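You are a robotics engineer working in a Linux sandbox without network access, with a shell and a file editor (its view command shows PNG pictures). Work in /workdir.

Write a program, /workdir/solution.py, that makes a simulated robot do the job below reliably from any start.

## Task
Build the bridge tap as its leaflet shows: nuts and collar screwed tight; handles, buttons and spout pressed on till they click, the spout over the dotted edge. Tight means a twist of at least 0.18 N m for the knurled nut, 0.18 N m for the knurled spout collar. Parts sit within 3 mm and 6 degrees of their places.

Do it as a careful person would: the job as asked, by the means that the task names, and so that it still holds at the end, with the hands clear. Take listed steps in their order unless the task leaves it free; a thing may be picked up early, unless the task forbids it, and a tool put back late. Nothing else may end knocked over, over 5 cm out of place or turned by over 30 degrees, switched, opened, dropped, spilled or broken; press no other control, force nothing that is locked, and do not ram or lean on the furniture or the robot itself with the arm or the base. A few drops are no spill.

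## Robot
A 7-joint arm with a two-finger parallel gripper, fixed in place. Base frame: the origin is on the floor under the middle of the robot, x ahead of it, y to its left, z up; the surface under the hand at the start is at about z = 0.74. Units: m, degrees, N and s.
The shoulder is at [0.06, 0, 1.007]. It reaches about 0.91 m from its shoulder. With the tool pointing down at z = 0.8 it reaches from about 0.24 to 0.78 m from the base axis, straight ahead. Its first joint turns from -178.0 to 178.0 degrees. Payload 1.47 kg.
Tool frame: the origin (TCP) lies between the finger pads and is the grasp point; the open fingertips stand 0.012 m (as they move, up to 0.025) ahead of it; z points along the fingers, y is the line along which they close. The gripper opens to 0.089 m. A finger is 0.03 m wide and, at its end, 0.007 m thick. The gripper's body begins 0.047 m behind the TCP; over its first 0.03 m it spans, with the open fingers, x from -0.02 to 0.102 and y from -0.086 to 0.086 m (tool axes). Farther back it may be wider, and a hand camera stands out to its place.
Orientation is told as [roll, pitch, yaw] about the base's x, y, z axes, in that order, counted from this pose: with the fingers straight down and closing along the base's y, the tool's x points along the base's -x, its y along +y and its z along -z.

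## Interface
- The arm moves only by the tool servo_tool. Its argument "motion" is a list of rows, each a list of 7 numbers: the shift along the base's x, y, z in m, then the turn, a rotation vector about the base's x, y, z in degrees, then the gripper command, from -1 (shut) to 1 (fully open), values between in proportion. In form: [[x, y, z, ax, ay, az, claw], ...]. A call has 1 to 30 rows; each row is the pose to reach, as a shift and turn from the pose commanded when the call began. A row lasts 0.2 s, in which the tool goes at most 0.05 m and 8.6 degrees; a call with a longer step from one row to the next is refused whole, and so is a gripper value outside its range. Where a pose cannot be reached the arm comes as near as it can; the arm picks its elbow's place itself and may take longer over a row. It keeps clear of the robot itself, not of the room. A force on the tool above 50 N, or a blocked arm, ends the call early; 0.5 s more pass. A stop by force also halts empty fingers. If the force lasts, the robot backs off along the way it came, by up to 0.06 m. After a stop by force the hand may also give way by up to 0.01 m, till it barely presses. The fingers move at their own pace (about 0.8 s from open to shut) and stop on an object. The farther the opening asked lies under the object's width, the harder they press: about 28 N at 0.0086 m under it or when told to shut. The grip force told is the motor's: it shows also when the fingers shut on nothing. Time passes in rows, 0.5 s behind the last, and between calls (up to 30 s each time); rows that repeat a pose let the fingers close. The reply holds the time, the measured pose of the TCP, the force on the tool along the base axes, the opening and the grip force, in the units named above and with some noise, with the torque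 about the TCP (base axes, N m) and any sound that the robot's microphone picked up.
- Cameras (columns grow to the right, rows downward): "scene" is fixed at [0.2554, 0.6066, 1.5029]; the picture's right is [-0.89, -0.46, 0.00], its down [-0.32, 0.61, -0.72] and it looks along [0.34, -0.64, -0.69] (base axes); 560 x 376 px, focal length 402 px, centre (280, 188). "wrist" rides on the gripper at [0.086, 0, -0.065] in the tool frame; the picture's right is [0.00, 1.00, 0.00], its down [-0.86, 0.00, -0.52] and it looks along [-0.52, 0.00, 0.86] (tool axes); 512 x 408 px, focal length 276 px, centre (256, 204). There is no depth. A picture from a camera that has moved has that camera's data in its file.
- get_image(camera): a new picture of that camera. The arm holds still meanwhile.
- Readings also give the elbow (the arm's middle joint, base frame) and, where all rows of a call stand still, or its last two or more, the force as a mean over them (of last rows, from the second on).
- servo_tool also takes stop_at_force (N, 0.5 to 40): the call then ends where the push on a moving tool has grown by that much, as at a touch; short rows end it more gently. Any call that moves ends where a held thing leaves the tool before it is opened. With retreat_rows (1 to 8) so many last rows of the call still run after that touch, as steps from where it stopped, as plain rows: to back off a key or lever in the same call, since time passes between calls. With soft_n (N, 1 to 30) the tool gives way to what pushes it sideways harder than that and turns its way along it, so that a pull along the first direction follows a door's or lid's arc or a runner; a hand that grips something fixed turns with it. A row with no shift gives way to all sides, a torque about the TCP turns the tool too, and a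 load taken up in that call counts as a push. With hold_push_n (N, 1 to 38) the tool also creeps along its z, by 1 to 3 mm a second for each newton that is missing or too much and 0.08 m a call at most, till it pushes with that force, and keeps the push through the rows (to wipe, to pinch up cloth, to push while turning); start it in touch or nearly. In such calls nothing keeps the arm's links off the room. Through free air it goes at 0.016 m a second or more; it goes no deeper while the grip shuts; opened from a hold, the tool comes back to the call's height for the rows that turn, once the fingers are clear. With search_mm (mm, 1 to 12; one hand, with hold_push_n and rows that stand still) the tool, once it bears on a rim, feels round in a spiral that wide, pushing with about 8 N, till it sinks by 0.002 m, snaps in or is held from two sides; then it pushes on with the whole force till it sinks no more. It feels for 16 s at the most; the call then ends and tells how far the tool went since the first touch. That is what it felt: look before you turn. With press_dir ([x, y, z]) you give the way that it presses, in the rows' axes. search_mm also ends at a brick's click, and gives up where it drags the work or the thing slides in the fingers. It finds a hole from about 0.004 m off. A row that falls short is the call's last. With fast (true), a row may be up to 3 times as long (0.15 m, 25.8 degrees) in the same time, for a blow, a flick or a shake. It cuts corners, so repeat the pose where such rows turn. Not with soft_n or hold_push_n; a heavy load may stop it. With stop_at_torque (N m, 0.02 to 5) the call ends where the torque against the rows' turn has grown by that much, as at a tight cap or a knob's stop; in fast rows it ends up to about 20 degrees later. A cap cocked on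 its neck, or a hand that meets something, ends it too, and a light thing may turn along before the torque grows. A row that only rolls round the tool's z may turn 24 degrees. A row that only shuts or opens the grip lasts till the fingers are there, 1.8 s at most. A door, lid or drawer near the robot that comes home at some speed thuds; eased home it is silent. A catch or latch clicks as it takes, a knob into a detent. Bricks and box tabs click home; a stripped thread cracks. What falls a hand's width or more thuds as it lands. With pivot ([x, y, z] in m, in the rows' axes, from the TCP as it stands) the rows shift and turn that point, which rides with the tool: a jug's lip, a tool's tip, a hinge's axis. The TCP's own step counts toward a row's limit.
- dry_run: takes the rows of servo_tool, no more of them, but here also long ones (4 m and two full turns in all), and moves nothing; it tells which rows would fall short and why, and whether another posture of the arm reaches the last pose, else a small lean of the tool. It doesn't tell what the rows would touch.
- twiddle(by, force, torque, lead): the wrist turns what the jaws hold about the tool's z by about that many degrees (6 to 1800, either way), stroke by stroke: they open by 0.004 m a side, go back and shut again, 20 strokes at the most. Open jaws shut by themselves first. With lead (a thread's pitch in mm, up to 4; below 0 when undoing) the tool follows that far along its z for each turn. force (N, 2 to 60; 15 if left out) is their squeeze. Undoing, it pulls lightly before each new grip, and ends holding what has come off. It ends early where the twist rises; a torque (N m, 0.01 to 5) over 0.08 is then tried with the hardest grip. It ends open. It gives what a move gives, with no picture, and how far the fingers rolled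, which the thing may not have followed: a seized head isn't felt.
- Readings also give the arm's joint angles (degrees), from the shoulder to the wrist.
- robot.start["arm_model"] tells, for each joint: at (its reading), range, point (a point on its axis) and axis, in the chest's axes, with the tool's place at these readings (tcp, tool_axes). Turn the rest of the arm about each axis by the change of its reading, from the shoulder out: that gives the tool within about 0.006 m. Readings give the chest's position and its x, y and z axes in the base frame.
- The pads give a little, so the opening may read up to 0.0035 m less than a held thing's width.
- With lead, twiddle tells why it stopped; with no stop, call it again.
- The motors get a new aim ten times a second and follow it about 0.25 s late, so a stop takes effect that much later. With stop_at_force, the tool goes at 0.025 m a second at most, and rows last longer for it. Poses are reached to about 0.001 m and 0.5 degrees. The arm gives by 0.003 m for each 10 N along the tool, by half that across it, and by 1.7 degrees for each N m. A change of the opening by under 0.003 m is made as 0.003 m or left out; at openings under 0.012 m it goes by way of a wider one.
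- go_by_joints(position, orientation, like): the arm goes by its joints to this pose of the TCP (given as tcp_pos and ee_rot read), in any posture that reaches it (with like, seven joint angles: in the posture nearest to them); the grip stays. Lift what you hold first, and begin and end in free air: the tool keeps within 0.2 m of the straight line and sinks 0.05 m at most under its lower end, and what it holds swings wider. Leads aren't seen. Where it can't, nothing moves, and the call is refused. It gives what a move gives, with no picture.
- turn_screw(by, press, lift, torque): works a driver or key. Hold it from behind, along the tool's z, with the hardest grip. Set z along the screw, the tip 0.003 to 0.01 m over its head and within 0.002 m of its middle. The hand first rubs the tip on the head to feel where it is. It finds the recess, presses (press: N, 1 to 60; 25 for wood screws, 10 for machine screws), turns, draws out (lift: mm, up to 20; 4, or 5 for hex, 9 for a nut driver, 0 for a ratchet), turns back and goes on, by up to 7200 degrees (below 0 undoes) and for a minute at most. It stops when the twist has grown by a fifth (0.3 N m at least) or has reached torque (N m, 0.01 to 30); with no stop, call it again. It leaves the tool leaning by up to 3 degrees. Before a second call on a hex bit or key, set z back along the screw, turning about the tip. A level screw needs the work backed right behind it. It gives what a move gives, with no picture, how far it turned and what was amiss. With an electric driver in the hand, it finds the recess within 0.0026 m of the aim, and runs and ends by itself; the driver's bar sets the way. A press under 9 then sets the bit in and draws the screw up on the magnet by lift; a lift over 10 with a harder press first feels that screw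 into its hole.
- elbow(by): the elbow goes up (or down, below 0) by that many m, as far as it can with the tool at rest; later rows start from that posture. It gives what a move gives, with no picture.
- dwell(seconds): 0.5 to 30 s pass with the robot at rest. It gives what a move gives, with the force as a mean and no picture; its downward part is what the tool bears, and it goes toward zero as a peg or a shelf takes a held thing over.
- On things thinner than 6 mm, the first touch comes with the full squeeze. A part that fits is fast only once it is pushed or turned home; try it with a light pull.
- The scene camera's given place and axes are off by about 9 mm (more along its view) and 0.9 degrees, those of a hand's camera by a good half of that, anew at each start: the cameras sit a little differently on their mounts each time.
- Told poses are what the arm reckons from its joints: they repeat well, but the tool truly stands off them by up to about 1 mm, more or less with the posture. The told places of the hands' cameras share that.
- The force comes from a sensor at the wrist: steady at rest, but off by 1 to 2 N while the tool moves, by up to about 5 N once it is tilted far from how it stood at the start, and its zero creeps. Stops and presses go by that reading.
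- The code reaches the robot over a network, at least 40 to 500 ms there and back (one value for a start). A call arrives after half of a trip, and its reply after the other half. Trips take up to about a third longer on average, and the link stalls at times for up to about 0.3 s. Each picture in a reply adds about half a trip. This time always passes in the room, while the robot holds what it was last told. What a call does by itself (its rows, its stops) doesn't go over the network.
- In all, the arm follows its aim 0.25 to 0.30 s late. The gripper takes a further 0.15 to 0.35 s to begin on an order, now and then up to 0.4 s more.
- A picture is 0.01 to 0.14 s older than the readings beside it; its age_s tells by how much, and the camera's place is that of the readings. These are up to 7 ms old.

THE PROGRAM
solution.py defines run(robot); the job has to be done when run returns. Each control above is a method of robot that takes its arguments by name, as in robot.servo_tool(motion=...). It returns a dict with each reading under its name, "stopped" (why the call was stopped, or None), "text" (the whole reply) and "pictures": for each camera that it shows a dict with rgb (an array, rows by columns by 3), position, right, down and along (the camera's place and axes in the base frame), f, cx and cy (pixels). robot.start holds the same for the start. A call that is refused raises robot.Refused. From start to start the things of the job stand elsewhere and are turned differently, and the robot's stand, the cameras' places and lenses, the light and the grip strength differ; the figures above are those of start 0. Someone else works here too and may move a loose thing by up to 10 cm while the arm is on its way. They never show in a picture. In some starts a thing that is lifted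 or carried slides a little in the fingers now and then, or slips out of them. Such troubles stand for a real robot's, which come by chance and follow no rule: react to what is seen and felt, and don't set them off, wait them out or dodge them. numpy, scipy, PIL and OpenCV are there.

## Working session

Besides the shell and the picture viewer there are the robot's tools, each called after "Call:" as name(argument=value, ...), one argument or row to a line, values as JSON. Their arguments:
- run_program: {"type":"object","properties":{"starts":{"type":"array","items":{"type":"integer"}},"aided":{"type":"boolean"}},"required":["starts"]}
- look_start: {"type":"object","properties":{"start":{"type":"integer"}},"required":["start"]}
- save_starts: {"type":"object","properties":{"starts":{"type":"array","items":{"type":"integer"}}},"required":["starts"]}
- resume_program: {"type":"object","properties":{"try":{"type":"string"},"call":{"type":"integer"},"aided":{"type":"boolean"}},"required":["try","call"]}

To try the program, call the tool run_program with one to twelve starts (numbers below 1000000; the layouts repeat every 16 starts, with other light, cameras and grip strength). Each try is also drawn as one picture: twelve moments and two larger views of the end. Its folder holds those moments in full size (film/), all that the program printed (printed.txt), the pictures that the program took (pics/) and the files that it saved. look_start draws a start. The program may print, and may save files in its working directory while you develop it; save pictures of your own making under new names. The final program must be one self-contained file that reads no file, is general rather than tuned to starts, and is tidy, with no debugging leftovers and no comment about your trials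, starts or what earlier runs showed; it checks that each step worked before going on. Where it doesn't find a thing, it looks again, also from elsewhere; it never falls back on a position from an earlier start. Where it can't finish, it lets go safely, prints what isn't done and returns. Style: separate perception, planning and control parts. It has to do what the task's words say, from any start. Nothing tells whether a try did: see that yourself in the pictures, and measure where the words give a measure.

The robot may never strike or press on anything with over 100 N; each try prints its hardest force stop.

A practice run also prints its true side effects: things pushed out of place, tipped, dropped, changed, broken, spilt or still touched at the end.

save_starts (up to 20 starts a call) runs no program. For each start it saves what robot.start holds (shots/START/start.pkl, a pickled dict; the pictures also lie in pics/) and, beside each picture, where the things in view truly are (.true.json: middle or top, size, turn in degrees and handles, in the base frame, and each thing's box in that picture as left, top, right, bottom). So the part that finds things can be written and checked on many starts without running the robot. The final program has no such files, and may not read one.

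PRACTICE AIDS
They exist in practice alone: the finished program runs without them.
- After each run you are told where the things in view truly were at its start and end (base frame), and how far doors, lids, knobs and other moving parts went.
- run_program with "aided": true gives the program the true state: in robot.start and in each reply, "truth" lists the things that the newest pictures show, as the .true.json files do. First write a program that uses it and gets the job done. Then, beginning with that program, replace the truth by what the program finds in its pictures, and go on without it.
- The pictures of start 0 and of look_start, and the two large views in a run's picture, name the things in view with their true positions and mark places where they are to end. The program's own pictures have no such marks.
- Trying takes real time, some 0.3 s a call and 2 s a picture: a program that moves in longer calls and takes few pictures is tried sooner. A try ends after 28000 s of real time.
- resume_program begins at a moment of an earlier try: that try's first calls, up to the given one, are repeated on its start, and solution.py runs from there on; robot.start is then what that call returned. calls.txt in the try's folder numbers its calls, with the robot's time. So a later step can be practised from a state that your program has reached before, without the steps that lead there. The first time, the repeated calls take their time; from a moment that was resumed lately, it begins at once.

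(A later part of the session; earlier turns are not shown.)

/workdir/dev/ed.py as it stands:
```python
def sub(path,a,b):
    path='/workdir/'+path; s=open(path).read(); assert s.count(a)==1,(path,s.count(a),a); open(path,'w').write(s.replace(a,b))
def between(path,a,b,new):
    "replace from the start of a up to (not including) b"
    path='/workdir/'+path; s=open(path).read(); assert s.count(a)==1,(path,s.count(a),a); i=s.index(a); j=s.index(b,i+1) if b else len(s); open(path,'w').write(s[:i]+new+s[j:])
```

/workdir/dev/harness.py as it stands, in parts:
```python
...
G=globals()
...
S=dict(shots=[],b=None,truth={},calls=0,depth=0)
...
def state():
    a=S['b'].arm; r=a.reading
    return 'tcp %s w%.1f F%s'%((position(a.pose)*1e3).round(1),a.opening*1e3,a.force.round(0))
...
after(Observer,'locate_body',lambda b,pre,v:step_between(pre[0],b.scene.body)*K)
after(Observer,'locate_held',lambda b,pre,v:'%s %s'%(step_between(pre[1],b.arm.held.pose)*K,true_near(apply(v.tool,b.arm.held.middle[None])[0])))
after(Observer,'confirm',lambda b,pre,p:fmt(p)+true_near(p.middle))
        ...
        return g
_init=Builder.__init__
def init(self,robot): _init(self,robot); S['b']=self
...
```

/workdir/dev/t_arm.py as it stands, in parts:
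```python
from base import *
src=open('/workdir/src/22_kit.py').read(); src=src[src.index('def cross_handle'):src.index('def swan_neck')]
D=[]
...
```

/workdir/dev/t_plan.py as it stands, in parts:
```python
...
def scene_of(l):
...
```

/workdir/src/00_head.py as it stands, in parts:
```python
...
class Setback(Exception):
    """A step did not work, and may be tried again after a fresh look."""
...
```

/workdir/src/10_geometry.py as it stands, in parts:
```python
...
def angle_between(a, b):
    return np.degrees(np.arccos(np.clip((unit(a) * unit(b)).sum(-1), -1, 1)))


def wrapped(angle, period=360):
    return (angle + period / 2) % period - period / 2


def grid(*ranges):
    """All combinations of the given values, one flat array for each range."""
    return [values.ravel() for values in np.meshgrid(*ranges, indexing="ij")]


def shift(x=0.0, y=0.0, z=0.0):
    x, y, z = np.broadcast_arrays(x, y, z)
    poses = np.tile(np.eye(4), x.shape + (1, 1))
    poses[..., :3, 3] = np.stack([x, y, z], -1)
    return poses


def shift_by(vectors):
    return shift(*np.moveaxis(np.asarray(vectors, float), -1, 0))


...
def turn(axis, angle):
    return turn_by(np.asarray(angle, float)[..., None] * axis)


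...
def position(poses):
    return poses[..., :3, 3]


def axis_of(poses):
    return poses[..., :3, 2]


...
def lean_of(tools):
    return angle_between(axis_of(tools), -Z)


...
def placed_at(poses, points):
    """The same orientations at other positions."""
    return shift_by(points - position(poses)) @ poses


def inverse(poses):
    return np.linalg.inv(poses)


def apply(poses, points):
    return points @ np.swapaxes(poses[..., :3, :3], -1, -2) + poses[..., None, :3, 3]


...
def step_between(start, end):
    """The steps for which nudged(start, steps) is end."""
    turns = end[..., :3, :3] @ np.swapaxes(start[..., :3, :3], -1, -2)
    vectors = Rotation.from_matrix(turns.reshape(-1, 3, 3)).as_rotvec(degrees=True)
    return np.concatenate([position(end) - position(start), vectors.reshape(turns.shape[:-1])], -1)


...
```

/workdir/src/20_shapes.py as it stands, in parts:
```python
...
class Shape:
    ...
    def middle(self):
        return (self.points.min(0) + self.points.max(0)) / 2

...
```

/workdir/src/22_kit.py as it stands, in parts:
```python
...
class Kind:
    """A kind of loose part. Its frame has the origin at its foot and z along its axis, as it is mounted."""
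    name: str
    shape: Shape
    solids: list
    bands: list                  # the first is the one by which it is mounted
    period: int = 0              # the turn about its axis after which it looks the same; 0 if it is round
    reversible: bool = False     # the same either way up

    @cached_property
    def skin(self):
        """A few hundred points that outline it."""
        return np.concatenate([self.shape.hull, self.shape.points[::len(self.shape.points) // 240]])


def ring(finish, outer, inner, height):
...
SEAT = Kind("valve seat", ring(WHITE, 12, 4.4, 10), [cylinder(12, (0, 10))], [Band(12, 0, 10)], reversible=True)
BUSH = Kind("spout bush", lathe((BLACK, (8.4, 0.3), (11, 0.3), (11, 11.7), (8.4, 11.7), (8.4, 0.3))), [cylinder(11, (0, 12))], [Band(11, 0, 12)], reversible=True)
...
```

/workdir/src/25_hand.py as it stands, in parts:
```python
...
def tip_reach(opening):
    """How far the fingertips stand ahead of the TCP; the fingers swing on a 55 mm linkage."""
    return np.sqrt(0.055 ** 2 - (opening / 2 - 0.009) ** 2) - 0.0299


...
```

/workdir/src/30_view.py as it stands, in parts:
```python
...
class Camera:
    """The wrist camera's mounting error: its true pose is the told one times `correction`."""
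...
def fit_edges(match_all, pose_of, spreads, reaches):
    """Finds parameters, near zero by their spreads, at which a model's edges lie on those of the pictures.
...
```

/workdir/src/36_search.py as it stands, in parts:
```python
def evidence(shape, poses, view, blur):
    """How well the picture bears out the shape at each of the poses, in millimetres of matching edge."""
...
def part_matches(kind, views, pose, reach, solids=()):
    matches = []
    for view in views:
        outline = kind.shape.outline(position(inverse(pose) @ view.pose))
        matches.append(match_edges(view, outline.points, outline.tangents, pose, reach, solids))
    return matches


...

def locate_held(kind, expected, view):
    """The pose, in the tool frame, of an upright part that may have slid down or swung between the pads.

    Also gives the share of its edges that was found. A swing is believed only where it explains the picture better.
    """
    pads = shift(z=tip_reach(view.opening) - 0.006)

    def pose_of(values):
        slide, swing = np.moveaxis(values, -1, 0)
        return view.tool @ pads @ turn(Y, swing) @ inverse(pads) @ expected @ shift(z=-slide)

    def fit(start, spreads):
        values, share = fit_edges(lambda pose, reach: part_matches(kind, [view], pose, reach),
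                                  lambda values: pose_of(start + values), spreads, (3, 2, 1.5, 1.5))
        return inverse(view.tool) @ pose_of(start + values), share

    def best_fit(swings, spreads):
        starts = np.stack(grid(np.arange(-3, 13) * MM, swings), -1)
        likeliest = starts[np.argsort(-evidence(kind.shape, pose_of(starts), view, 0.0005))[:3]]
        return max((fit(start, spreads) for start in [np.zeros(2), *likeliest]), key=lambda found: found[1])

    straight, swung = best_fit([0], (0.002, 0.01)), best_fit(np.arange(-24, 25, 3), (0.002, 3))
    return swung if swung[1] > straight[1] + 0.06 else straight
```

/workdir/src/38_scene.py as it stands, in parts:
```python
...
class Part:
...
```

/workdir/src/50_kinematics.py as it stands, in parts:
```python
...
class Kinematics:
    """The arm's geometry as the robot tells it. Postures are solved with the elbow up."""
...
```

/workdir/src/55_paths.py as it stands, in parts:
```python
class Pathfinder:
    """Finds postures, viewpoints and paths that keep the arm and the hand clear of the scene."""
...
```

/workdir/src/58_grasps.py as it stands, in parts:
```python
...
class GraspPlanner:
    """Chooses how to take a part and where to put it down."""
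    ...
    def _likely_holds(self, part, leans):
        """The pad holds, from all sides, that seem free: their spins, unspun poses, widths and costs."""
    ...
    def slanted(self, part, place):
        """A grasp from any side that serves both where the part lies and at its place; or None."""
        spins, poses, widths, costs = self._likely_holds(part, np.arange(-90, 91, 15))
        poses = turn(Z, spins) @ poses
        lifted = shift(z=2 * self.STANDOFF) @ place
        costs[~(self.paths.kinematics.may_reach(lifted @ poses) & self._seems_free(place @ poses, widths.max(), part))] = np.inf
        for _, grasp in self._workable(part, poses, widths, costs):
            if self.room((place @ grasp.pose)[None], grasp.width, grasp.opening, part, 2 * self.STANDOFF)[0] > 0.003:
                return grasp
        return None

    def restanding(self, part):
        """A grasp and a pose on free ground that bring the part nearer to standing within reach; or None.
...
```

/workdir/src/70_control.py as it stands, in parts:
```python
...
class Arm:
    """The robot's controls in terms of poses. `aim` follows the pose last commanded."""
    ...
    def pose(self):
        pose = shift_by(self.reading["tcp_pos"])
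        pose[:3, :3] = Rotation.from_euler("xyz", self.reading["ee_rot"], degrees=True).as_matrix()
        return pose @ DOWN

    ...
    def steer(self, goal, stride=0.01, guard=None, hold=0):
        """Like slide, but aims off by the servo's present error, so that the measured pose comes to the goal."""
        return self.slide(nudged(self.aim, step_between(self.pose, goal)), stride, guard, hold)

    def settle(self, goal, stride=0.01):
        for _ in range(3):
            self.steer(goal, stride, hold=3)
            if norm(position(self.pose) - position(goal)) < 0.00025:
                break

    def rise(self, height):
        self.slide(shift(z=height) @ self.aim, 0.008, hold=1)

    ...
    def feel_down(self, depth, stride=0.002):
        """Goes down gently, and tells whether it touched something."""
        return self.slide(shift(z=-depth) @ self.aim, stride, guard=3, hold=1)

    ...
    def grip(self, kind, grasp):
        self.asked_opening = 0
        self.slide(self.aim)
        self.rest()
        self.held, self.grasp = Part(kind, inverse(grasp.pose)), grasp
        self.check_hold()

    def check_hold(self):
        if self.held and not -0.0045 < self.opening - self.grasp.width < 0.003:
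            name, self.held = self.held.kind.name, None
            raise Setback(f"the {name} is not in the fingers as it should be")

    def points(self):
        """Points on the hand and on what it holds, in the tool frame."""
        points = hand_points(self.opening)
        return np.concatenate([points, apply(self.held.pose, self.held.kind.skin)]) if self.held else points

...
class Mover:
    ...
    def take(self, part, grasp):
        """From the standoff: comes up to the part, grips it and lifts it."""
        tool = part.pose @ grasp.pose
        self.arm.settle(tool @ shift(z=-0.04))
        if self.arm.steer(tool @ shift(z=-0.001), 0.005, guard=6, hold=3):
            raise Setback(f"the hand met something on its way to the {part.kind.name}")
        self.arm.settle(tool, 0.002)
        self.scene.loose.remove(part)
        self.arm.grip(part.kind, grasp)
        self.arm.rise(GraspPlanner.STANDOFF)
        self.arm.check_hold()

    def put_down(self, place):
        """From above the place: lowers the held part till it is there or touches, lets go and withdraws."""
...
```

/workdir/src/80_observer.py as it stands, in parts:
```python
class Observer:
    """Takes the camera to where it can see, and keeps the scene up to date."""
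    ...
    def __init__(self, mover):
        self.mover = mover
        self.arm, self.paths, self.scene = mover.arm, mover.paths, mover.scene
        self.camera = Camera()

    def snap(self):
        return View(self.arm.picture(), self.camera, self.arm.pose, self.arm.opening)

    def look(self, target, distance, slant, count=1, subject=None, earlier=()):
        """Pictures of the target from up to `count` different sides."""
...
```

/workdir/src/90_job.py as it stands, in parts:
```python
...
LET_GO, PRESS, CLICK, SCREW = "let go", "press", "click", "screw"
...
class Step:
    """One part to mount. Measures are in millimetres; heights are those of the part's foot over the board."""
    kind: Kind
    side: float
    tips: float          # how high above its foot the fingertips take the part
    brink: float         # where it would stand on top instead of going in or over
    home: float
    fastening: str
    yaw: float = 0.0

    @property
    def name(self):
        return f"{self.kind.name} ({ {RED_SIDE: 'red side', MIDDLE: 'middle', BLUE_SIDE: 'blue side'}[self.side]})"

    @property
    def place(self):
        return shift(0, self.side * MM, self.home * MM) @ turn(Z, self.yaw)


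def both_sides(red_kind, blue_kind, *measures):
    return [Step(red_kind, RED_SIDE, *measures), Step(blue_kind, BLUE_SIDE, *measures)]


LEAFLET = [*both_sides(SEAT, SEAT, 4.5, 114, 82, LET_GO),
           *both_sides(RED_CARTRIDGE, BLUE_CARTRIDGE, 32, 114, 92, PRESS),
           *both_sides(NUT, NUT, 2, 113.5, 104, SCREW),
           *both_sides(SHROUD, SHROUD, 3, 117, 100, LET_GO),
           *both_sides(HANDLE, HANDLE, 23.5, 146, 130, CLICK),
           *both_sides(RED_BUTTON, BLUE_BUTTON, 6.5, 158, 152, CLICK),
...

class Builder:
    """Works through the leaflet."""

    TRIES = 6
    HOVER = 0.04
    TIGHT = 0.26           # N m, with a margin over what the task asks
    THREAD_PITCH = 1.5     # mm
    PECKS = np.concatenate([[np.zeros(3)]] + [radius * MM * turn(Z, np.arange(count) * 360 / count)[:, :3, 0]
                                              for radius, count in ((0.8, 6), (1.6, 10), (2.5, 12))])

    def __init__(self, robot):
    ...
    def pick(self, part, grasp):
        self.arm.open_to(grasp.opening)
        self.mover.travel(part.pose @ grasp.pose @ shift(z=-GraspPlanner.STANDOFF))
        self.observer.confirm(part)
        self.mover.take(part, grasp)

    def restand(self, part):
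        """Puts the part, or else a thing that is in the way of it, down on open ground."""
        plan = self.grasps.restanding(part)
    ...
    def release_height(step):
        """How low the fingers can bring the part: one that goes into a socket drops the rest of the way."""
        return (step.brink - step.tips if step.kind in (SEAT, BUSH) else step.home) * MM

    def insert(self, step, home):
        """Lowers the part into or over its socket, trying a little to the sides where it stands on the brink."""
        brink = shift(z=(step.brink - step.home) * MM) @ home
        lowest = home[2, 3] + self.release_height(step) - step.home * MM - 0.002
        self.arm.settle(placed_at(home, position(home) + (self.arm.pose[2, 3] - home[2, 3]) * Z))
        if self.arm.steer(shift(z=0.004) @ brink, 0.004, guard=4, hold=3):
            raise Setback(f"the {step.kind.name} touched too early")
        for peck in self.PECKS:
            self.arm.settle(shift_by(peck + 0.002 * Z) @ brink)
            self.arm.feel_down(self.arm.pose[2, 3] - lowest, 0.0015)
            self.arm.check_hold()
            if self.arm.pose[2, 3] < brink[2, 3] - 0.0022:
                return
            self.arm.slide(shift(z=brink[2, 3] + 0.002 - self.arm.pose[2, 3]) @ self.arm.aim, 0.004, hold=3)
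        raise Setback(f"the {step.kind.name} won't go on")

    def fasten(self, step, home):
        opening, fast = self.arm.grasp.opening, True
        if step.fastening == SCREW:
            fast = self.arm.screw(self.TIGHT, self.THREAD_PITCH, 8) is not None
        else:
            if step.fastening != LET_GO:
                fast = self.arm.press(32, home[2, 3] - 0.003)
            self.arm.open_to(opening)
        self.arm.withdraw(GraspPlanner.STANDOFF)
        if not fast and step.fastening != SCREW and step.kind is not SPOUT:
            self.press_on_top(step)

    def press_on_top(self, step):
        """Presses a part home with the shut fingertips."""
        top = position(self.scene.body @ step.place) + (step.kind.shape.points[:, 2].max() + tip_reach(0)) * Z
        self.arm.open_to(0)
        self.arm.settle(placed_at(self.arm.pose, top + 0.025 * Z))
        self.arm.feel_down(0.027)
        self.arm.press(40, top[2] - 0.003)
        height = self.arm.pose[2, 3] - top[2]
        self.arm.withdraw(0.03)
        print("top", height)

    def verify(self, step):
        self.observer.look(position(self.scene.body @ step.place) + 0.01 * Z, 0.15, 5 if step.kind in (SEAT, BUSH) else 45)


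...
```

```bash
cd /workdir/dev; python3 - <<'E'
from ed import *
between('src/36_search.py','def locate_held',None,'''def slipped(pose, opening, slips):
    """The pose, in the tool frame, of a held part once it has slid down its axis and swung between the pads."""
    slide, swing = np.moveaxis(slips, -1, 0)
    pads = shift(z=tip_reach(opening) - 0.006)
    return pads @ turn(Y, swing) @ inverse(pads) @ pose @ shift(z=-slide)


def fit_slip(held, view, start):
    """The slide and swing near the start that best lay a held part over the picture, and the share of edges found."""
    values, share = fit_edges(lambda pose, reach: part_matches(held.kind, [view], pose, reach),
                              lambda values: view.tool @ slipped(held.pose, view.opening, start + values),
                              (0.002, 3), (3, 2, 1.5, 1.5))
    return start + values, share


def find_slip(held, view, before):
    """The slide and swing of a held part; a big change from those before must explain the picture better."""
    starts = before + np.stack(grid(np.arange(-3, 16) * MM, np.arange(-24, 25, 3)), -1)
    scores = evidence(held.kind.shape, view.tool @ slipped(held.pose, view.opening, starts), view, 0.0005)
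    near = fit_slip(held, view, before)
    far = max((fit_slip(held, view, start) for start in starts[np.argsort(-scores)[:3]]), key=lambda fit: fit[1])
    return far if far[1] > near[1] + 0.08 else near
''')
between('src/80_observer.py','    def locate_held',None,'''    def note_grip(self):
        """Looks at the part just gripped, so that later pictures can be compared with this one."""
        self.slip_at_grip, _ = fit_slip(self.arm.held, self.snap(), np.zeros(2))

    def locate_held(self, view):
        """Finds how the held part has slipped in the fingers; it must still be held straight and well."""
        held = self.arm.held
        slide, swing = find_slip(held, view, self.slip_at_grip)[0] - self.slip_at_grip
        if abs(swing) * held.kind.height < 0.05:
            swing = 0
        held.pose = slipped(held.pose, view.opening, np.array([slide, swing]))
        if abs(swing) > 9 or abs(slide) > 0.008:
            raise Setback(f"the {held.kind.name} has slipped in the fingers")
''')
sub('src/80_observer.py','''        self.camera = Camera()
''','''        self.camera = Camera()
        self.slip_at_grip = None
''')
sub('src/22_kit.py','''    @cached_property
    def skin(self):''','''    @cached_property
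    def height(self):
        return self.shape.points[:, 2].max()

    @cached_property
    def skin(self):''')
sub('src/70_control.py','''        self.arm.grip(part.kind, grasp)
        self.arm.rise(GraspPlanner.STANDOFF)
''','''        self.arm.grip(part.kind, grasp)

    def lift(self):
        self.arm.rise(GraspPlanner.STANDOFF)
''')
sub('src/70_control.py','comes up to the part, grips it and lifts it.','comes up to the part and grips it.')
sub('src/90_job.py','''        self.mover.take(part, grasp)
''','''        self.mover.take(part, grasp)
        self.observer.note_grip()
        self.mover.lift()
''')
sub('src/90_job.py','step.kind.shape.points[:, 2].max()','step.kind.height')
sub('src/58_grasps.py','''        """A grasp from any side that serves both where the part lies and at its place; or None."""
        spins, poses, widths, costs = self._likely_holds(part, np.arange(-90, 91, 15))
        poses = turn(Z, spins) @ poses
''','''        """A grasp for the spout that serves both where it lies and at its place; or None.

        The pads close in the plane of its arch, so that its weight can't swing it, and the camera sees its foot.
        """
        spins, poses, widths, costs = self._likely_holds(part, np.arange(-90, 91, 15))
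        poses = turn(Z, spins) @ poses
        costs += np.abs(wrapped(spins - 90, 180)) / 10 + 3 * (position(poses @ shift_by(CAMERA_PLACE))[:, 2] > 0.2)
''')
between('src/90_job.py','    def insert(self','    def fasten','''    def insert(self, step, home):
        """Lowers the part into or over its socket, trying a little to the sides where it stands on the brink."""
        brink = shift(z=(step.brink - step.home) * MM) @ home
        if step.kind in (SEAT, BUSH):
            lowest = self.scene.body[2, 3] + step.brink * MM + tip_reach(self.arm.opening) - 0.001
            engaged = lowest + 0.0028
        else:
            lowest, engaged = home[2, 3] - 0.002, brink[2, 3] - 0.0022
        self.arm.settle(placed_at(home, position(home) + (self.arm.pose[2, 3] - home[2, 3]) * Z))
        if self.arm.steer(shift(z=0.006) @ brink, 0.004, guard=4, hold=3):
            raise Setback(f"the {step.kind.name} touched too early")
        for peck in self.PECKS:
            self.arm.settle(shift_by(peck + 0.002 * Z) @ brink)
            self.arm.feel_down(self.arm.pose[2, 3] - lowest, 0.0015)
            self.arm.check_hold()
            if self.arm.pose[2, 3] < engaged:
                return
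            self.arm.slide(shift(z=brink[2, 3] + 0.002 - self.arm.pose[2, 3]) @ self.arm.aim, 0.004, hold=3)
        raise Setback(f"the {step.kind.name} won't go on")

''')
sub('dev/harness.py','''_init=Builder.__init__''','''FIRST=G.get('FIRST',0); VERBOSE=G.get('VERBOSE',())
_survey=Observer.survey
def survey(self):
    _survey(self); b=S['b']
    while len(LEAFLET)-len(b.to_do)<FIRST:
        st=b.to_do.pop(0); b.scene.mounted.append(Part(st.kind,st.place))
Observer.survey=survey
_slide=Arm.slide
def slide(self,*a,**k):
    r=_slide(self,*a,**k)
    if sys._getframe(1).f_code.co_name in VERBOSE: print('      ',sys._getframe(1).f_code.co_name,state(),np.round(self.reading['wrist_torque'],2).tolist())
    return r
Arm.slide=slide
_init=Builder.__init__''')
sub('dev/harness.py',"'%s %s'%(step_between(pre[1],b.arm.held.pose)*K,","'%s ref %s %s'%(step_between(pre[1],b.arm.held.pose)*K,b.observer.slip_at_grip*[1e3,1],")
E
cat > ../solution.py <<'E'
FIRST=12; VERBOSE=('press',)
exec(compile(open('/workdir/dev/harness.py').read(),'/workdir/dev/harness.py','exec'))
E
cat t_plan.py
```

```text
from base import *
import os
TIPS={SEAT:4.5,RED_CARTRIDGE:32,BLUE_CARTRIDGE:32,NUT:2,SHROUD:3,HANDLE:23,RED_BUTTON:6,BLUE_BUTTON:6,BUSH:6,COLLAR:8}
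def scene_of(l):
    d,cam=calibrated(l); V=views(d,cam,'high'); sc=Scene(); sc.body=d['body']; sc.map_fixtures(V); sc.unknown_below=0; f=f'/workdir/v/parts{l}.pkl'
    if not os.path.exists(f):
        out=[]
        for i,t in enumerate(d['parts']):
            k=KIND[t['name']]; W=[v for v,s in zip(views(d,cam,f'close {i} '),[s for s in d['shots'] if s['tag'].startswith(f'close {i} ')]) if truth_at(s,t)]
            if len(W)<2:
                c=np.array(t['centre']); W=sorted([View(s,cam,s['tool'],s['opening']) for s in d['shots'] if truth_at(s,t)],key=lambda v:norm(position(v.pose)-c)); W=[v for v in W if v.shows(c[None],sc.fixtures())[0]][:3]
            p=Part(k,recognise(k,W,np.array(t['centre']),sc.ground())[0]); sc.refine(p,W); out.append((t['name'],p.pose,t['tilt']))
        pickle.dump(out,open(f,'wb'))
    for n,P,t in pickle.load(open(f,'rb')): sc.loose.append(Part(KIND[n],P)); sc.loose[-1].true_tilt=t
    return d,sc
if __name__=='__main__':
  for l in map(int,sys.argv[1:]):
    d,sc=scene_of(l); kin=Kinematics(d['start']); gp=GraspPlanner(Pathfinder(kin,sc)); J=np.zeros(7); print('layout',l)
    for k in SMALL_KINDS:
        for p in [p for p in sc.loose if p.kind is k]:
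            t0=time.time(); msg=''
            for it in range(4):
                g=gp.upright(p,TIPS[k]*MM,J) if p.stands else None
                if g: msg+=' direct'+' TIGHT'*bool(g.opening-g.width<.01); break
                msg+=' [tilt %.0f R %.2f'%(tilt_of(p.pose),norm((p.middle-kin.shoulder)[:2])); r=gp.restanding(p)
                if r is None and sc.loose[0].kind is SPOUT and sc.loose[0].pose[2,3]>0: msg+=' SPOUT AWAY'; r=gp.restanding(sc.loose[0]); msg+=str(r and (position(inverse(sc.board)@r[1]).round(2),lean_of(r[0].pose).round(),position(r[0].pose))); sc.loose[0].pose=r[1]; r=gp.restanding(p)
                if r is None: msg+=' FAIL]'; break
                g,pl=r; loc=apply(inverse(g.pose),k.shape.middle[None])[0]
                msg+=' w%.0f gap%.0f pick %.0f place %.0f ->%.0f aloft %.0f mid(%.0f,%.0f)]'%(g.width*1e3,(g.opening-g.width)*1e3,180-tilt_of(p.pose@g.pose),180-tilt_of(pl@g.pose),tilt_of(pl),gap_under(k,pl[None],sc.ground())[0]*1e3,loc[0]*1e3,(tip_reach(g.width)-loc[2])*1e3)
                tl=tilt_of(pl); rt=0 if tl<20 else 90 if abs(tl-90)<20 else tl
                pl=placed_at(turn_by(unit(np.cross(axis_of(pl),Z)+1e-9*X)*(tl-rt))@pl,position(pl)); p.pose=shift(z=-gap_under(k,pl[None],sc.ground())[0])@pl
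            if 'AWAY' in msg or 'FAIL' in msg or time.time()-t0>3: print('  ',k.name,'(%.0f)'%p.true_tilt,msg,'%.1fs'%(time.time()-t0))
            sc.loose.remove(p)
    t0=time.time(); p=sc.loose[0];  pl=sc.body@shift(z=.095)@turn(Z,180)
    sc.mounted=[Part(HANDLE,shift(0,y*MM,.138)) for y in(90,-90)]+[Part(COLLAR,shift(z=.114))]
    g=gp.slanted(p,pl); print('   spout',None if g is None else (position(g.pose)+axis_of(g.pose)*.02,axis_of(g.pose),g.pose[:3,0]),'%.1fs'%(time.time()-t0))
```

```bash
cd /workdir/dev; python3 - <<'E'
from ed import *
sub('src/58_grasps.py','''        costs += np.abs(wrapped(spins - 90, 180)) / 10 + 3 * (position(poses @ shift_by(CAMERA_PLACE))[:, 2] > 0.2)
''','''        costs += np.abs(wrapped(spins - 90, 180)) / 10
        costs += np.maximum(40 - angle_between(position(poses @ shift_by(CAMERA_PLACE)), Z), 0) / 5
''')
E
cat > t_x.py <<'E'
from t_plan import *
for l in (0,4,5,7,8,10,11,15):
    d,sc=scene_of(l); kin=Kinematics(d['start']); gp=GraspPlanner(Pathfinder(kin,sc)); sc.loose=sc.loose[:1]; p=sc.loose[0]; pl=sc.body@shift(z=.095)@turn(Z,180)
    sc.mounted=[Part(HANDLE,shift(0,y*MM,.130)) for y in(90,-90)]+[Part(COLLAR,shift(z=.114))]+[Part(RED_BUTTON,shift(0,y*MM,.152)) for y in(90,-90)]
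    for lay in (0,1):
        if lay:
            r=gp.restanding(p)
            if r is None: print('no lay'); continue
            p.pose=r[1]; print('    aside',lean_of(r[0].pose).round(),position(r[0].pose),r[0].pose[:3,1],position(inverse(sc.board)@r[1]).round(2))
        t0=time.time(); g=gp.slanted(p,pl); print(l,lay,None if g is None else (position(g.pose)+axis_of(g.pose)*.02,axis_of(g.pose),position(g.pose@shift_by(CAMERA_PLACE))),'%.1fs'%(time.time()-t0))
E
OMP_NUM_THREADS=1 python3 t_x.py
```

```text
0 0 (array([0.   , 0.006, 0.104]), array([ 0.   ,  0.707, -0.707]), array([-0.   , -0.115,  0.103])) 2.0s
    aside 90.0 [-0.    -0.017  0.11 ] [ 1. -0.  0.] [-0.19  0.25 -0.  ]
0 1 (array([-0.   , -0.006,  0.102]), array([ 0.   ,  0.707, -0.707]), array([-0.   , -0.127,  0.102])) 0.8s
4 0 (array([-0.   , -0.003,  0.105]), array([ 0.   ,  0.5  , -0.866]), array([-0.   , -0.12 ,  0.136])) 1.3s
    aside 90.0 [-0.    -0.019  0.11 ] [ 1. -0.  0.] [-0.21  0.31 -0.  ]
4 1 (array([-0.   , -0.006,  0.102]), array([ 0.   ,  0.707, -0.707]), array([-0.   , -0.127,  0.102])) 0.8s
5 0 (array([0.   , 0.01 , 0.107]), array([ 0.   ,  0.707, -0.707]), array([-0.   , -0.111,  0.107])) 0.7s
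    aside 90.0 [-0.    -0.017  0.11 ] [-1.  0.  0.] [-0.15  0.32 -0.  ]
5 1 (array([-0.   , -0.006,  0.102]), array([ 0.   ,  0.707, -0.707]), array([-0.   , -0.127,  0.102])) 0.9s
7 0 (array([0.   , 0.006, 0.104]), array([ 0.   ,  0.707, -0.707]), array([-0.   , -0.115,  0.103])) 1.8s
    aside 90.0 [-0.    -0.017  0.11 ] [-1.  0.  0.] [-0.17  0.26 -0.  ]
7 1 (array([-0.   , -0.006,  0.102]), array([ 0.   ,  0.707, -0.707]), array([-0.   , -0.127,  0.102])) 0.9s
8 0 (array([0.   , 0.001, 0.107]), array([ 0.   ,  0.5  , -0.866]), array([-0.   , -0.116,  0.138])) 2.5s
    aside 90.0 [-0.    -0.017  0.128] [ 1. -0.  0.] [-0.09 -0.41 -0.  ]
8 1 (array([-0.   , -0.006,  0.102]), array([ 0.   ,  0.707, -0.707]), array([-0.   , -0.127,  0.102])) 0.9s
10 0 (array([-0.   , -0.001,  0.107]), array([-0.   , -0.5  , -0.866]), array([0.   , 0.116, 0.138])) 3.5s
    aside 30.0 [0.    0.018 0.139] [ 1. -0.  0.] [-0.01  0.5  -0.  ]
10 1 (array([0.   , 0.007, 0.102]), array([-0.   , -0.5  , -0.866]), array([0.   , 0.124, 0.133])) 0.1s
11 0 (array([0.   , 0.001, 0.107]), array([ 0.   ,  0.5  , -0.866]), array([-0.   , -0.116,  0.138])) 1.0s
    aside 90.0 [-0.    -0.017  0.11 ] [-1.  0.  0.] [-0.15  0.27 -0.  ]
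11 1 (array([-0.   , -0.006,  0.102]), array([ 0.   ,  0.707, -0.707]), array([-0.   , -0.127,  0.102])) 0.9s
15 0 (array([0.   , 0.001, 0.107]), array([ 0.   ,  0.5  , -0.866]), array([-0.   , -0.116,  0.138])) 2.7s
    aside 82.0 [-0.    -0.019  0.095] [ 1. -0.  0.] [-0.05 -0.41 -0.  ]
15 1 (array([-0.   , -0.006,  0.102]), array([ 0.   ,  0.707, -0.707]), array([-0.   , -0.127,  0.102])) 0.9s
```

Call:
run_program(
  starts=[50,55,56,59],
  aided=true,
)

```text
start 50: the program ran to its end; ended at 2364 s after 1203 calls; force stops 0; side effects: none; picture: runs/019_start50/film.png
truly, at the start (base frame, m): valve seat middle [0.597, 0.212, 0.757], turned -136.0 degrees; red tap cartridge middle [0.579, -0.286, 0.779], turned 89.0 degrees; valve shroud middle [0.624, 0.13, 0.765], turned -162.0 degrees; valve seat middle [0.597, -0.222, 0.757], turned 11.0 degrees; blue tap cartridge middle [0.519, 0.242, 0.779], turned -178.0 degrees; valve shroud middle [0.734, -0.059, 0.765], turned -179.0 degrees; spout bush middle [0.788, 0.125, 0.746], turned -120.0 degrees; knurled nut middle [0.566, 0.305, 0.758], turned -5.0 degrees; cross handle middle [0.646, 0.279, 0.766], turned 145.0 degrees; red index button middle [0.524, -0.34, 0.76], turned -29.0 degrees; knurled nut middle [0.533, -0.032, 0.758], turned 142.0 degrees; cross handle middle [0.645, -0.315, 0.766], turned -90.0 degrees; blue index button middle [0.518, 0.107, 0.76], turned -29.0 degrees; knurled spout collar middle [0.528, 0.177, 0.762], turned 130.0 degrees; swan neck spout middle [0.728, -0.315, 0.863], turned 0.0 degrees
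truly, at the end (base frame, m): valve seat middle [0.597, 0.212, 0.757], turned -136.0 degrees; red tap cartridge middle [0.579, -0.286, 0.779], turned 89.0 degrees; valve seat middle [0.597, -0.222, 0.757], turned 11.0 degrees; blue tap cartridge middle [0.519, 0.242, 0.779], turned -178.0 degrees; valve shroud middle [0.734, -0.059, 0.765], turned -179.0 degrees; spout bush middle [0.461, 0.34, 0.746], turned -73.0 degrees; knurled nut middle [0.566, 0.305, 0.758], turned -5.0 degrees; cross handle middle [0.645, -0.315, 0.766], turned -90.0 degrees; blue index button middle [0.518, 0.107, 0.76], turned -29.0 degrees; knurled spout collar middle [0.528, 0.177, 0.762], turned 130.0 degrees; swan neck spout middle [0.728, -0.315, 0.863], turned 0.0 degrees; tap body middle [0.639, -0.05, 0.814], turned -90.0 degrees
mounted 0 retries 6 ['stopped, as too many tries went wrong; not done: spout bush (middle), spout collar (middle), spout (']

start 55: the program ran to its end; ended at 1658 s after 1133 calls; force stops 0; side effects: none; picture: runs/019_start55/film.png
truly, at the start (base frame, m): valve seat middle [0.476, -0.268, 0.757], turned 83.0 degrees; red tap cartridge middle [0.273, -0.605, 0.779], turned 24.0 degrees; valve shroud middle [0.537, -0.346, 0.765], turned -72.0 degrees; valve seat middle [0.34, -0.63, 0.757], turned -39.0 degrees; blue tap cartridge middle [0.655, -0.132, 0.752], turned 136.0 degrees; valve shroud middle [0.559, -0.521, 0.765], turned -34.0 degrees; spout bush middle [0.575, -0.452, 0.758], turned -110.0 degrees; knurled nut middle [0.584, -0.209, 0.758], turned 135.0 degrees; cross handle middle [0.608, -0.304, 0.766], turned -135.0 degrees; red index button middle [0.232, -0.447, 0.748], turned -166.0 degrees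; knurled nut middle [0.13, -0.732, 0.756], turned 109.0 degrees; cross handle middle [0.233, -0.679, 0.766], turned -135.0 degrees; blue index button middle [0.525, -0.138, 0.748], turned -11.0 degrees; knurled spout collar middle [0.672, -0.354, 0.762], turned -135.0 degrees; swan neck spout middle [0.292, -0.738, 0.863], turned -45.0 degrees; tap body middle [0.417, -0.488, 0.814], turned -135.0 degrees
truly, at the end (base frame, m): valve seat middle [0.476, -0.268, 0.757], turned 83.0 degrees; red tap cartridge middle [0.273, -0.605, 0.779], turned 24.0 degrees; valve shroud middle [0.537, -0.346, 0.765], turned -72.0 degrees; blue tap cartridge middle [0.655, -0.132, 0.752], turned 136.0 degrees; valve shroud middle [0.559, -0.521, 0.765], turned -34.0 degrees; spout bush middle [0.148, -0.517, 0.746], turned -141.0 degrees; knurled nut middle [0.584, -0.209, 0.758], turned 135.0 degrees; cross handle middle [0.608, -0.304, 0.766], turned -135.0 degrees; red index button middle [0.232, -0.447, 0.748], turned -166.0 degrees; knurled nut middle [0.129, -0.733, 0.755], turned 108.0 degrees; cross handle middle [0.233, -0.679, 0.766], turned -135.0 degrees; blue index button middle [0.525, -0.138, 0.748], turned -11.0 degrees; knurled spout collar middle [0.672, -0.353, 0.762], turned -135.0 degrees; swan neck spout middle [0.292, -0.737, 0.863], turned -45.0 degrees; tap body middle [0.417, -0.488, 0.814], turned -135.0 degrees; tap kit board middle [0.417, -0.488, 0.808], turned -135.0 degrees
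mounted 0 retries 6 ['stopped, as too many tries went wrong; not done: spout bush (middle), spout collar (middle), spout (']

start 56: the program ran to its end; ended at 1817 s after 1161 calls; force stops 0; side effects: none; picture: runs/019_start56/film.png
truly, at the start (base frame, m): valve seat middle [0.539, 0.153, 0.757], turned -138.0 degrees; red tap cartridge middle [0.668, -0.194, 0.779], turned -65.0 degrees; valve shroud middle [0.645, 0.185, 0.765], turned -90.0 degrees; valve seat middle [0.797, -0.059, 0.745], turned -43.0 degrees; blue tap cartridge middle [0.54, 0.247, 0.779], turned -120.0 degrees; valve shroud middle [0.782, -0.276, 0.76], turned 77.0 degrees; spout bush middle [0.735, 0.113, 0.758], turned -43.0 degrees; knurled nut middle [0.61, 0.258, 0.758], turned 100.0 degrees; cross handle middle [0.534, 0.005, 0.766], turned -122.0 degrees; red index button middle [0.535, -0.184, 0.76], turned -56.0 degrees; knurled nut middle [0.52, -0.12, 0.758], turned -28.0 degrees; cross handle middle [0.647, -0.28, 0.766], turned -99.0 degrees; blue index button middle [0.675, 0.255, 0.76], turned -107.0 degrees; knurled spout collar middle [0.725, 0.275, 0.762], turned -90.0 degrees; swan neck spout middle [0.728, -0.265, 0.863], turned 0.0 degrees; tap body middle [0.64, 0.0, 0.814], turned -90.0 degrees
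truly, at the end (base frame, m): valve seat middle [0.539, 0.153, 0.757], turned -138.0 degrees; red tap cartridge middle [0.668, -0.194, 0.779], turned -65.0 degrees; valve seat middle [0.797, -0.059, 0.745], turned -43.0 degrees; blue tap cartridge middle [0.54, 0.247, 0.779], turned -120.0 degrees; valve shroud middle [0.783, -0.276, 0.76], turned 76.0 degrees; spout bush middle [0.47, 0.32, 0.746], turned 116.0 degrees; knurled nut middle [0.61, 0.258, 0.758], turned 100.0 degrees; cross handle middle [0.534, 0.005, 0.766], turned -122.0 degrees; knurled nut middle [0.52, -0.12, 0.758], turned -28.0 degrees; cross handle middle [0.646, -0.28, 0.766], turned -99.0 degrees; blue index button middle [0.675, 0.255, 0.76], turned -107.0 degrees; knurled spout collar middle [0.725, 0.275, 0.762], turned -90.0 degrees; swan neck spout middle [0.728, -0.265, 0.863], turned 0.0 degrees; tap body middle [0.639, 0.0, 0.814], turned -90.0 degrees; tap kit board middle [0.64, 0.0, 0.808], turned -90.0 degrees
mounted 0 retries 6 ['stopped, as too many tries went wrong; not done: spout bush (middle), spout collar (middle), spout (']

start 59: the program ran to its end; ended at 1698 s after 1151 calls; force stops 0; side effects: none; picture: runs/019_start59/film.png
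truly, at the start (base frame, m): valve seat middle [0.545, 0.087, 0.745], turned -157.0 degrees; red tap cartridge middle [0.636, -0.298, 0.779], turned -156.0 degrees; valve shroud middle [0.688, 0.073, 0.765], turned 20.0 degrees; valve seat middle [0.639, -0.256, 0.757], turned 175.0 degrees; blue tap cartridge middle [0.582, 0.262, 0.779], turned 153.0 degrees; valve shroud middle [0.839, -0.229, 0.753], turned 105.0 degrees; spout bush middle [0.75, 0.114, 0.758], turned 131.0 degrees; knurled nut middle [0.581, -0.071, 0.758], turned -165.0 degrees; cross handle middle [0.695, 0.165, 0.766], turned -90.0 degrees; red index button middle [0.585, -0.42, 0.76], turned 93.0 degrees; knurled nut middle [0.642, -0.479, 0.755], turned -138.0 degrees; cross handle middle [0.607, -0.362, 0.766], turned 1.0 degrees; blue index button middle [0.507, 0.156, 0.749], turned -96.0 degrees; knurled spout collar middle [0.554, 0.033, 0.758], turned -82.0 degrees; swan neck spout middle [0.778, -0.365, 0.863], turned 0.0 degrees
truly, at the end (base frame, m): red tap cartridge middle [0.636, -0.298, 0.779], turned -156.0 degrees; valve shroud middle [0.688, 0.073, 0.765], turned 20.0 degrees; valve seat middle [0.639, -0.256, 0.757], turned 175.0 degrees; blue tap cartridge middle [0.582, 0.262, 0.779], turned 153.0 degrees; valve shroud middle [0.839, -0.229, 0.753], turned 105.0 degrees; spout bush middle [0.53, -0.22, 0.746], turned -164.0 degrees; knurled nut middle [0.581, -0.071, 0.758], turned -165.0 degrees; cross handle middle [0.624, 0.198, 0.766], turned -98.0 degrees; red index button middle [0.584, -0.42, 0.76], turned 93.0 degrees; knurled nut middle [0.642, -0.48, 0.754], turned -138.0 degrees; cross handle middle [0.607, -0.362, 0.766], turned 1.0 degrees; knurled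 spout collar middle [0.553, 0.033, 0.757], turned -81.0 degrees; swan neck spout middle [0.778, -0.365, 0.863], turned 0.0 degrees; tap body middle [0.689, -0.1, 0.814], turned -90.0 degrees; tap kit board middle [0.69, -0.1, 0.808], turned -90.0 degrees
mounted 0 retries 6 ['stopped, as too many tries went wrong; not done: spout bush (middle), spout collar (middle), spout (']
```

```bash
cd /workdir; for s in 50 56; do echo == $s; grep -v inspect runs/019_start$s/log.txt | cut -c1-170 | head -24; done; grep -h "locate_held" runs/019_start*/log.txt | cut -c1-150
```

```text
== 50
#48 82s survey() ->   cpu21
#60 126s upright(<spout bush [787.6 125.6 746. ] tilt 0 bush:104 roud:7>, 0.0065, ) ->  
#60 126s restanding(<spout bush [787.6 125.6 746. ] tilt 0 bush:104 roud:7>) -> (<g w22/36 lean 8>, [460.2 340.1 739.7] t0 y-100) 
    confirm <spout bush [787.6 125.6 746. ] tilt 0 bush:104 roud:7>true spout bush d[ 0.4 -0.6  0. ] tilt 0 z [0.74, 0.752]
#73 154s grip(spout bush, <g w22/36 lean 8>) ->  tcp [789.9 124.5 769.9] w22.0 F[0. 0. 0.]
#81 171s feel_down(0.0088) -> False tcp [458.1 338.2 769.8] w22.0 F[1. 1. 2.]
#83 176s put_down([460.2 340.1 739.7] t0 y-100) ->  tcp [462.5 342.8 818.6] w36.1 F[ 0.  0. -0.]
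#93 192s upright(<spout bush [459.2 339.9 746. ] tilt 0 bush:105 llar:3>, 0.0065, ) -> <g w22/36 lean 0> 
    confirm <spout bush [459.2 340.  746. ] tilt 0 bush:105 llar:3>true spout bush d[0.8 0.  0. ] tilt 0 z [0.74, 0.752]
#106 219s grip(spout bush, <g w22/36 lean 0>) ->  tcp [458.8 339.7 771.7] w21.6 F[ 0. -0. -0.]
    locate_held [0. 0. 0. 0. 0. 0.] ref [0.4 0.2] true spout bush d[ 0.5 -1.4 -0.1] tilt 0 z [0.916, 0.928]
    locate_body [-0.6  0.2 -0.   0.   0.   0. ]
#113 230s hover_over(spout bush (middle)) -> [639.1 -49.4 893.7] t180 y-75 
#121 248s feel_down(0.0098, 0.0015) -> True tcp [639.3 -49.4 906.2] w21.6 F[0. 0. 1.]
#126 258s feel_down(0.0094, 0.0015) -> True tcp [639.7 -49.4 906.5] w21.6 F[ 0. -0.  0.]
#131 267s feel_down(0.0100, 0.0015) -> True tcp [639.6 -48.5 906.4] w21.6 F[0. 0. 0.]
#136 277s feel_down(0.0097, 0.0015) -> True tcp [639.3 -49.  906.3] w21.6 F[0. 0. 0.]
#141 287s feel_down(0.0094, 0.0015) -> True tcp [639.6 -49.2 906.5] w21.6 F[ 1.  0. -0.]
#146 297s feel_down(0.0097, 0.0015) -> True tcp [639.  -50.6 907.6] w21.6 F[-0. -0. -0.]
#151 307s feel_down(0.0096, 0.0015) -> True tcp [639.8 -49.6 906.6] w21.6 F[0. 1. 0.]
#156 316s feel_down(0.0092, 0.0015) -> True tcp [640.1 -49.5 906.4] w21.6 F[-0.  0.  0.]
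#161 326s feel_down(0.0095, 0.0015) -> True tcp [640.1 -48.5 906.4] w21.6 F[-0. -0.  0.]
#166 336s feel_down(0.0095, 0.0015) -> True tcp [639.8 -48.4 906.6] w21.6 F[ 0.  0. -0.]
#171 345s feel_down(0.0104, 0.0015) -> True tcp [639.4 -48.6 906.4] w21.6 F[0. 0. 0.]
== 56
#51 64s survey() ->   cpu22
#65 104s upright(<spout bush [734.6 112.8 757.5] tilt 0 bush:103 roud:15>, 0.0065, ) -> <g w22/36 lean 0> 
    confirm <spout bush [734.6 112.9 757.5] tilt 0 bush:103 roud:15>true spout bush d[0.4 0.1 0.5] tilt 0 z [0.752, 0.764]
#79 131s grip(spout bush, <g w22/36 lean 0>) ->  tcp [734.2 113.  783. ] w22.0 F[ 0. -0.  0.]
    locate_held [-0.   0.  -0.1  0.   0.   0. ] ref [ 0.7 -1.2] true spout bush d[ 0.2 -0.6  1. ] tilt 0 z [0.916, 0.929]
    locate_body [-0.   0.2  0.   0.   0.   0.1]
#85 137s hover_over(spout bush (middle)) -> [639.7   0.1 893. ] t180 y-30 
#93 151s feel_down(0.0089, 0.0015) -> True tcp [639.6   0.3 905.7] w22.0 F[ 0. -0.  1.]
#98 159s feel_down(0.0087, 0.0015) -> True tcp [640.1  -0.3 905.9] w22.0 F[-0.  0.  0.]
#103 167s feel_down(0.0095, 0.0015) -> True tcp [639.5   0.7 905.5] w22.0 F[ 0. -0.  1.]
#108 175s feel_down(0.0100, 0.0015) -> True tcp [639.8   0.3 905.7] w22.0 F[-0. -0.  0.]
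#112 181s feel_down(0.0093, 0.0015) -> True tcp [638.7   0.3 905.6] w22.0 F[0. 0. 1.]
#117 189s feel_down(0.0096, 0.0015) -> True tcp [638.9  -0.5 905.4] w22.0 F[0. 0. 1.]
#122 196s feel_down(0.0090, 0.0015) -> True tcp [639.8  -0.4 905.7] w22.0 F[-0.  0.  1.]
#127 204s feel_down(0.0103, 0.0015) -> True tcp [641.    0.2 906.7] w22.0 F[-0. -0.  0.]
#132 212s feel_down(0.0096, 0.0015) -> True tcp [641.    1.7 906.8] w22.0 F[-0.  0.  1.]
#136 218s feel_down(0.0093, 0.0015) -> True tcp [640.2   1.4 906.7] w22.0 F[-0.  0.  1.]
#141 226s feel_down(0.0089, 0.0015) -> True tcp [639.    0.8 905.5] w22.0 F[ 1. -0.  1.]
#146 234s feel_down(0.0090, 0.0015) -> True tcp [639.1   0.8 905.2] w22.0 F[ 0. -0.  0.]
#151 241s feel_down(0.0098, 0.0015) -> True tcp [638.7   0.3 905.5] w22.0 F[0. 0. 1.]
#156 249s feel_down(0.0089, 0.0015) -> True tcp [638.9  -0.2 905.6] w22.0 F[ 0. -0.  1.]
#161 257s feel_down(0.0095, 0.0015) -> True tcp [639.   -0.5 905.4] w22.0 F[0. 0. 1.]
#166 265s feel_down(0.0094, 0.0015) -> True tcp [640.5  -1.7 907. ] w22.0 F[-0.  0.  1.]
#171 272s feel_down(0.0095, 0.0015) -> True tcp [641.3  -0.8 906.7] w22.0 F[-0.  0.  0.]
    locate_held [0. 0. 0. 0. 0. 0.] ref [0.4 0.2] true spout bush d[ 0.5 -1.4 -0.1] tilt 0 z [0.916, 0.928]
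    locate_held [-0.   0.  -0.7  0.   0.   0. ] ref [ 0.5 -1.3] true spout bush d[ 0.4 -0.5 -0. ] tilt 0 z [0.916, 0.928]
    locate_held [-0.  -0.  -0.1  0.   0.   0. ] ref [ 0.1 -0.4] true spout bush d[ 0.  -0.  -0.2] tilt 0 z [0.916, 0.928]
    locate_held [0.  0.  0.5 0.  0.  0. ] ref [0.1 0.1] true spout bush d[ 0.6 -0.6  0.6] tilt 0 z [0.916, 0.928]
    locate_held [-0.  -0.  -0.2  0.   0.   0. ] ref [-0.7  0.6] true spout bush d[-0.3 -0.5  0.1] tilt 0 z [0.917, 0.929]
    locate_held [-0.   0.  -0.1  0.   0.   0. ] ref [-0.7 -1. ] true spout bush d[-0.5 -0.4  0.2] tilt 0 z [0.917, 0.929]
    locate_held [ 0.  -0.   0.8  0.   0.   0. ] ref [ 0.4 -0.6] true spout bush d[-0.3 -0.3 -0.4] tilt 0 z [0.915, 0.927]
    locate_held [0.  0.  0.6 0.  0.  0. ] ref [-0.5  0. ] true spout bush d[-0.6 -0.4  0.6] tilt 0 z [0.916, 0.928]
    locate_held [0.  0.  0.8 0.  0.  0. ] ref [0.1 0.3] true spout bush d[-0.3  0.1  0.2] tilt 0 z [0.915, 0.927]
    locate_held [0.  0.  0.6 0.  0.  0. ] ref [ 1.  -0.2] true spout bush d[ 0.4 -0.  -0.5] tilt 0 z [0.915, 0.927]
    locate_held [0.  0.  0.3 0.  0.  0. ] ref [-1.2  0.1] true spout bush d[-0.8 -0.3  0.5] tilt 0 z [0.916, 0.928]
    locate_held [0. 0. 0. 0. 0. 0.] ref [-0.   0.2] true spout bush d[ 0.3 -0.5  0.1] tilt 0 z [0.916, 0.928]
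    locate_held [-0.   0.  -0.1  0.   0.   0. ] ref [ 0.7 -1.2] true spout bush d[ 0.2 -0.6  1. ] tilt 0 z [0.916, 0.929]
    locate_held [0. 0. 0. 0. 0. 0.] ref [-0.6  0.3] true spout bush d[0.5 0.3 0.4] tilt 0 z [0.916, 0.928]
    locate_held [-0.   0.  -0.6  0.   0.   0. ] ref [ 0.5 -0.5] true spout bush d[ 0.1 -0.5 -0.7] tilt 0 z [0.916, 0.928]
    locate_held [-0.  -0.  -0.4  0.   0.   0. ] ref [ 0.7 -0.8] true spout bush d[ 0.7 -1.   1.2] tilt 0 z [0.917, 0.929]
    locate_held [-0.   0.  -0.6  0.   0.   0. ] ref [ 0.7 -0.1] true spout bush d[ 0.1 -0.2 -0.5] tilt 1 z [0.916, 0.928]
    locate_held [-0.   0.  -0.3  0.   0.   0. ] ref [-0.4 -0.1] true spout bush d[ 0.7 -0.4  0.2] tilt 0 z [0.916, 0.928]
    locate_held [0.  0.  0.3 0.  0.  0. ] ref [-1.   0.1] true spout bush d[-0.7  0.1  0.6] tilt 0 z [0.916, 0.928]
    locate_held [0.  0.  0.2 0.  0.  0. ] ref [ 0.4 -0.3] true spout bush d[ 0.6 -0.2  0.4] tilt 0 z [0.916, 0.928]
    locate_held [0.  0.  0.4 0.  0.  0. ] ref [-0.3  0. ] true spout bush d[ 0.2 -0.2  0.7] tilt 0 z [0.916, 0.928]
    locate_held [0.  0.  0.6 0.  0.  0. ] ref [0.3 0.3] true spout bush d[ 0.5 -0.3  0.3] tilt 0 z [0.915, 0.927]
    locate_held [0.  0.  0.4 0.  0.  0. ] ref [-0.4  0.1] true spout bush d[ 0.3 -0.7  1. ] tilt 0 z [0.916, 0.928]
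    locate_held [0.  0.  0.6 0.  0.  0. ] ref [-1.2 -0.1] true spout bush d[ 0.5 -0.4  1.7] tilt 0 z [0.917, 0.929]
```

```bash
cd /workdir/dev; python3 - <<'E'
from ed import *
sub('src/90_job.py','''    home: float
''','''    entered: float       # below which it is surely going in or over
    home: float
''')
between('src/90_job.py','LEAFLET = [','\n\nclass Builder','''LEAFLET = [*both_sides(SEAT, SEAT, 4.5, 114, 111.5, 82, LET_GO),
           *both_sides(RED_CARTRIDGE, BLUE_CARTRIDGE, 32, 114, 110, 92, PRESS),
           *both_sides(NUT, NUT, 2, 113.5, 111.3, 104, SCREW),
           *both_sides(SHROUD, SHROUD, 3, 117, 104, 100, LET_GO),
           *both_sides(HANDLE, HANDLE, 23.5, 146, 143, 130, CLICK),
           *both_sides(RED_BUTTON, BLUE_BUTTON, 6.5, 158, 155.8, 152, CLICK),
           Step(BUSH, MIDDLE, 6.5, 124, 124, 112, PRESS),
           Step(COLLAR, MIDDLE, 8, 123, 120.8, 114, SCREW),
           Step(SPOUT, MIDDLE, 0, 135, 131, 95, CLICK, yaw=180)]
''')
between('src/90_job.py','''        if step.kind in (SEAT, BUSH):
            lowest =''','        self.arm.settle(placed_at(home','''        entered = home[2, 3] + (step.entered - step.home) * MM
        lowest = home[2, 3] + self.release_height(step) - step.home * MM - 0.002
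''')
sub('src/90_job.py','< engaged:','< entered:')
sub('src/90_job.py','''self.observer.look(position(self.scene.body @ step.place) + 0.01 * Z, 0.15, 5 if step.kind in (SEAT, BUSH) else 45)''','''target = apply(self.scene.body @ step.place, step.kind.shape.middle[None])[0]
        self.observer.look(target, 0.25 if step.kind is SPOUT else 0.16, 10 if step.kind in (SEAT, BUSH) else 40, 2)''')
E
```

```text
(no output)
```

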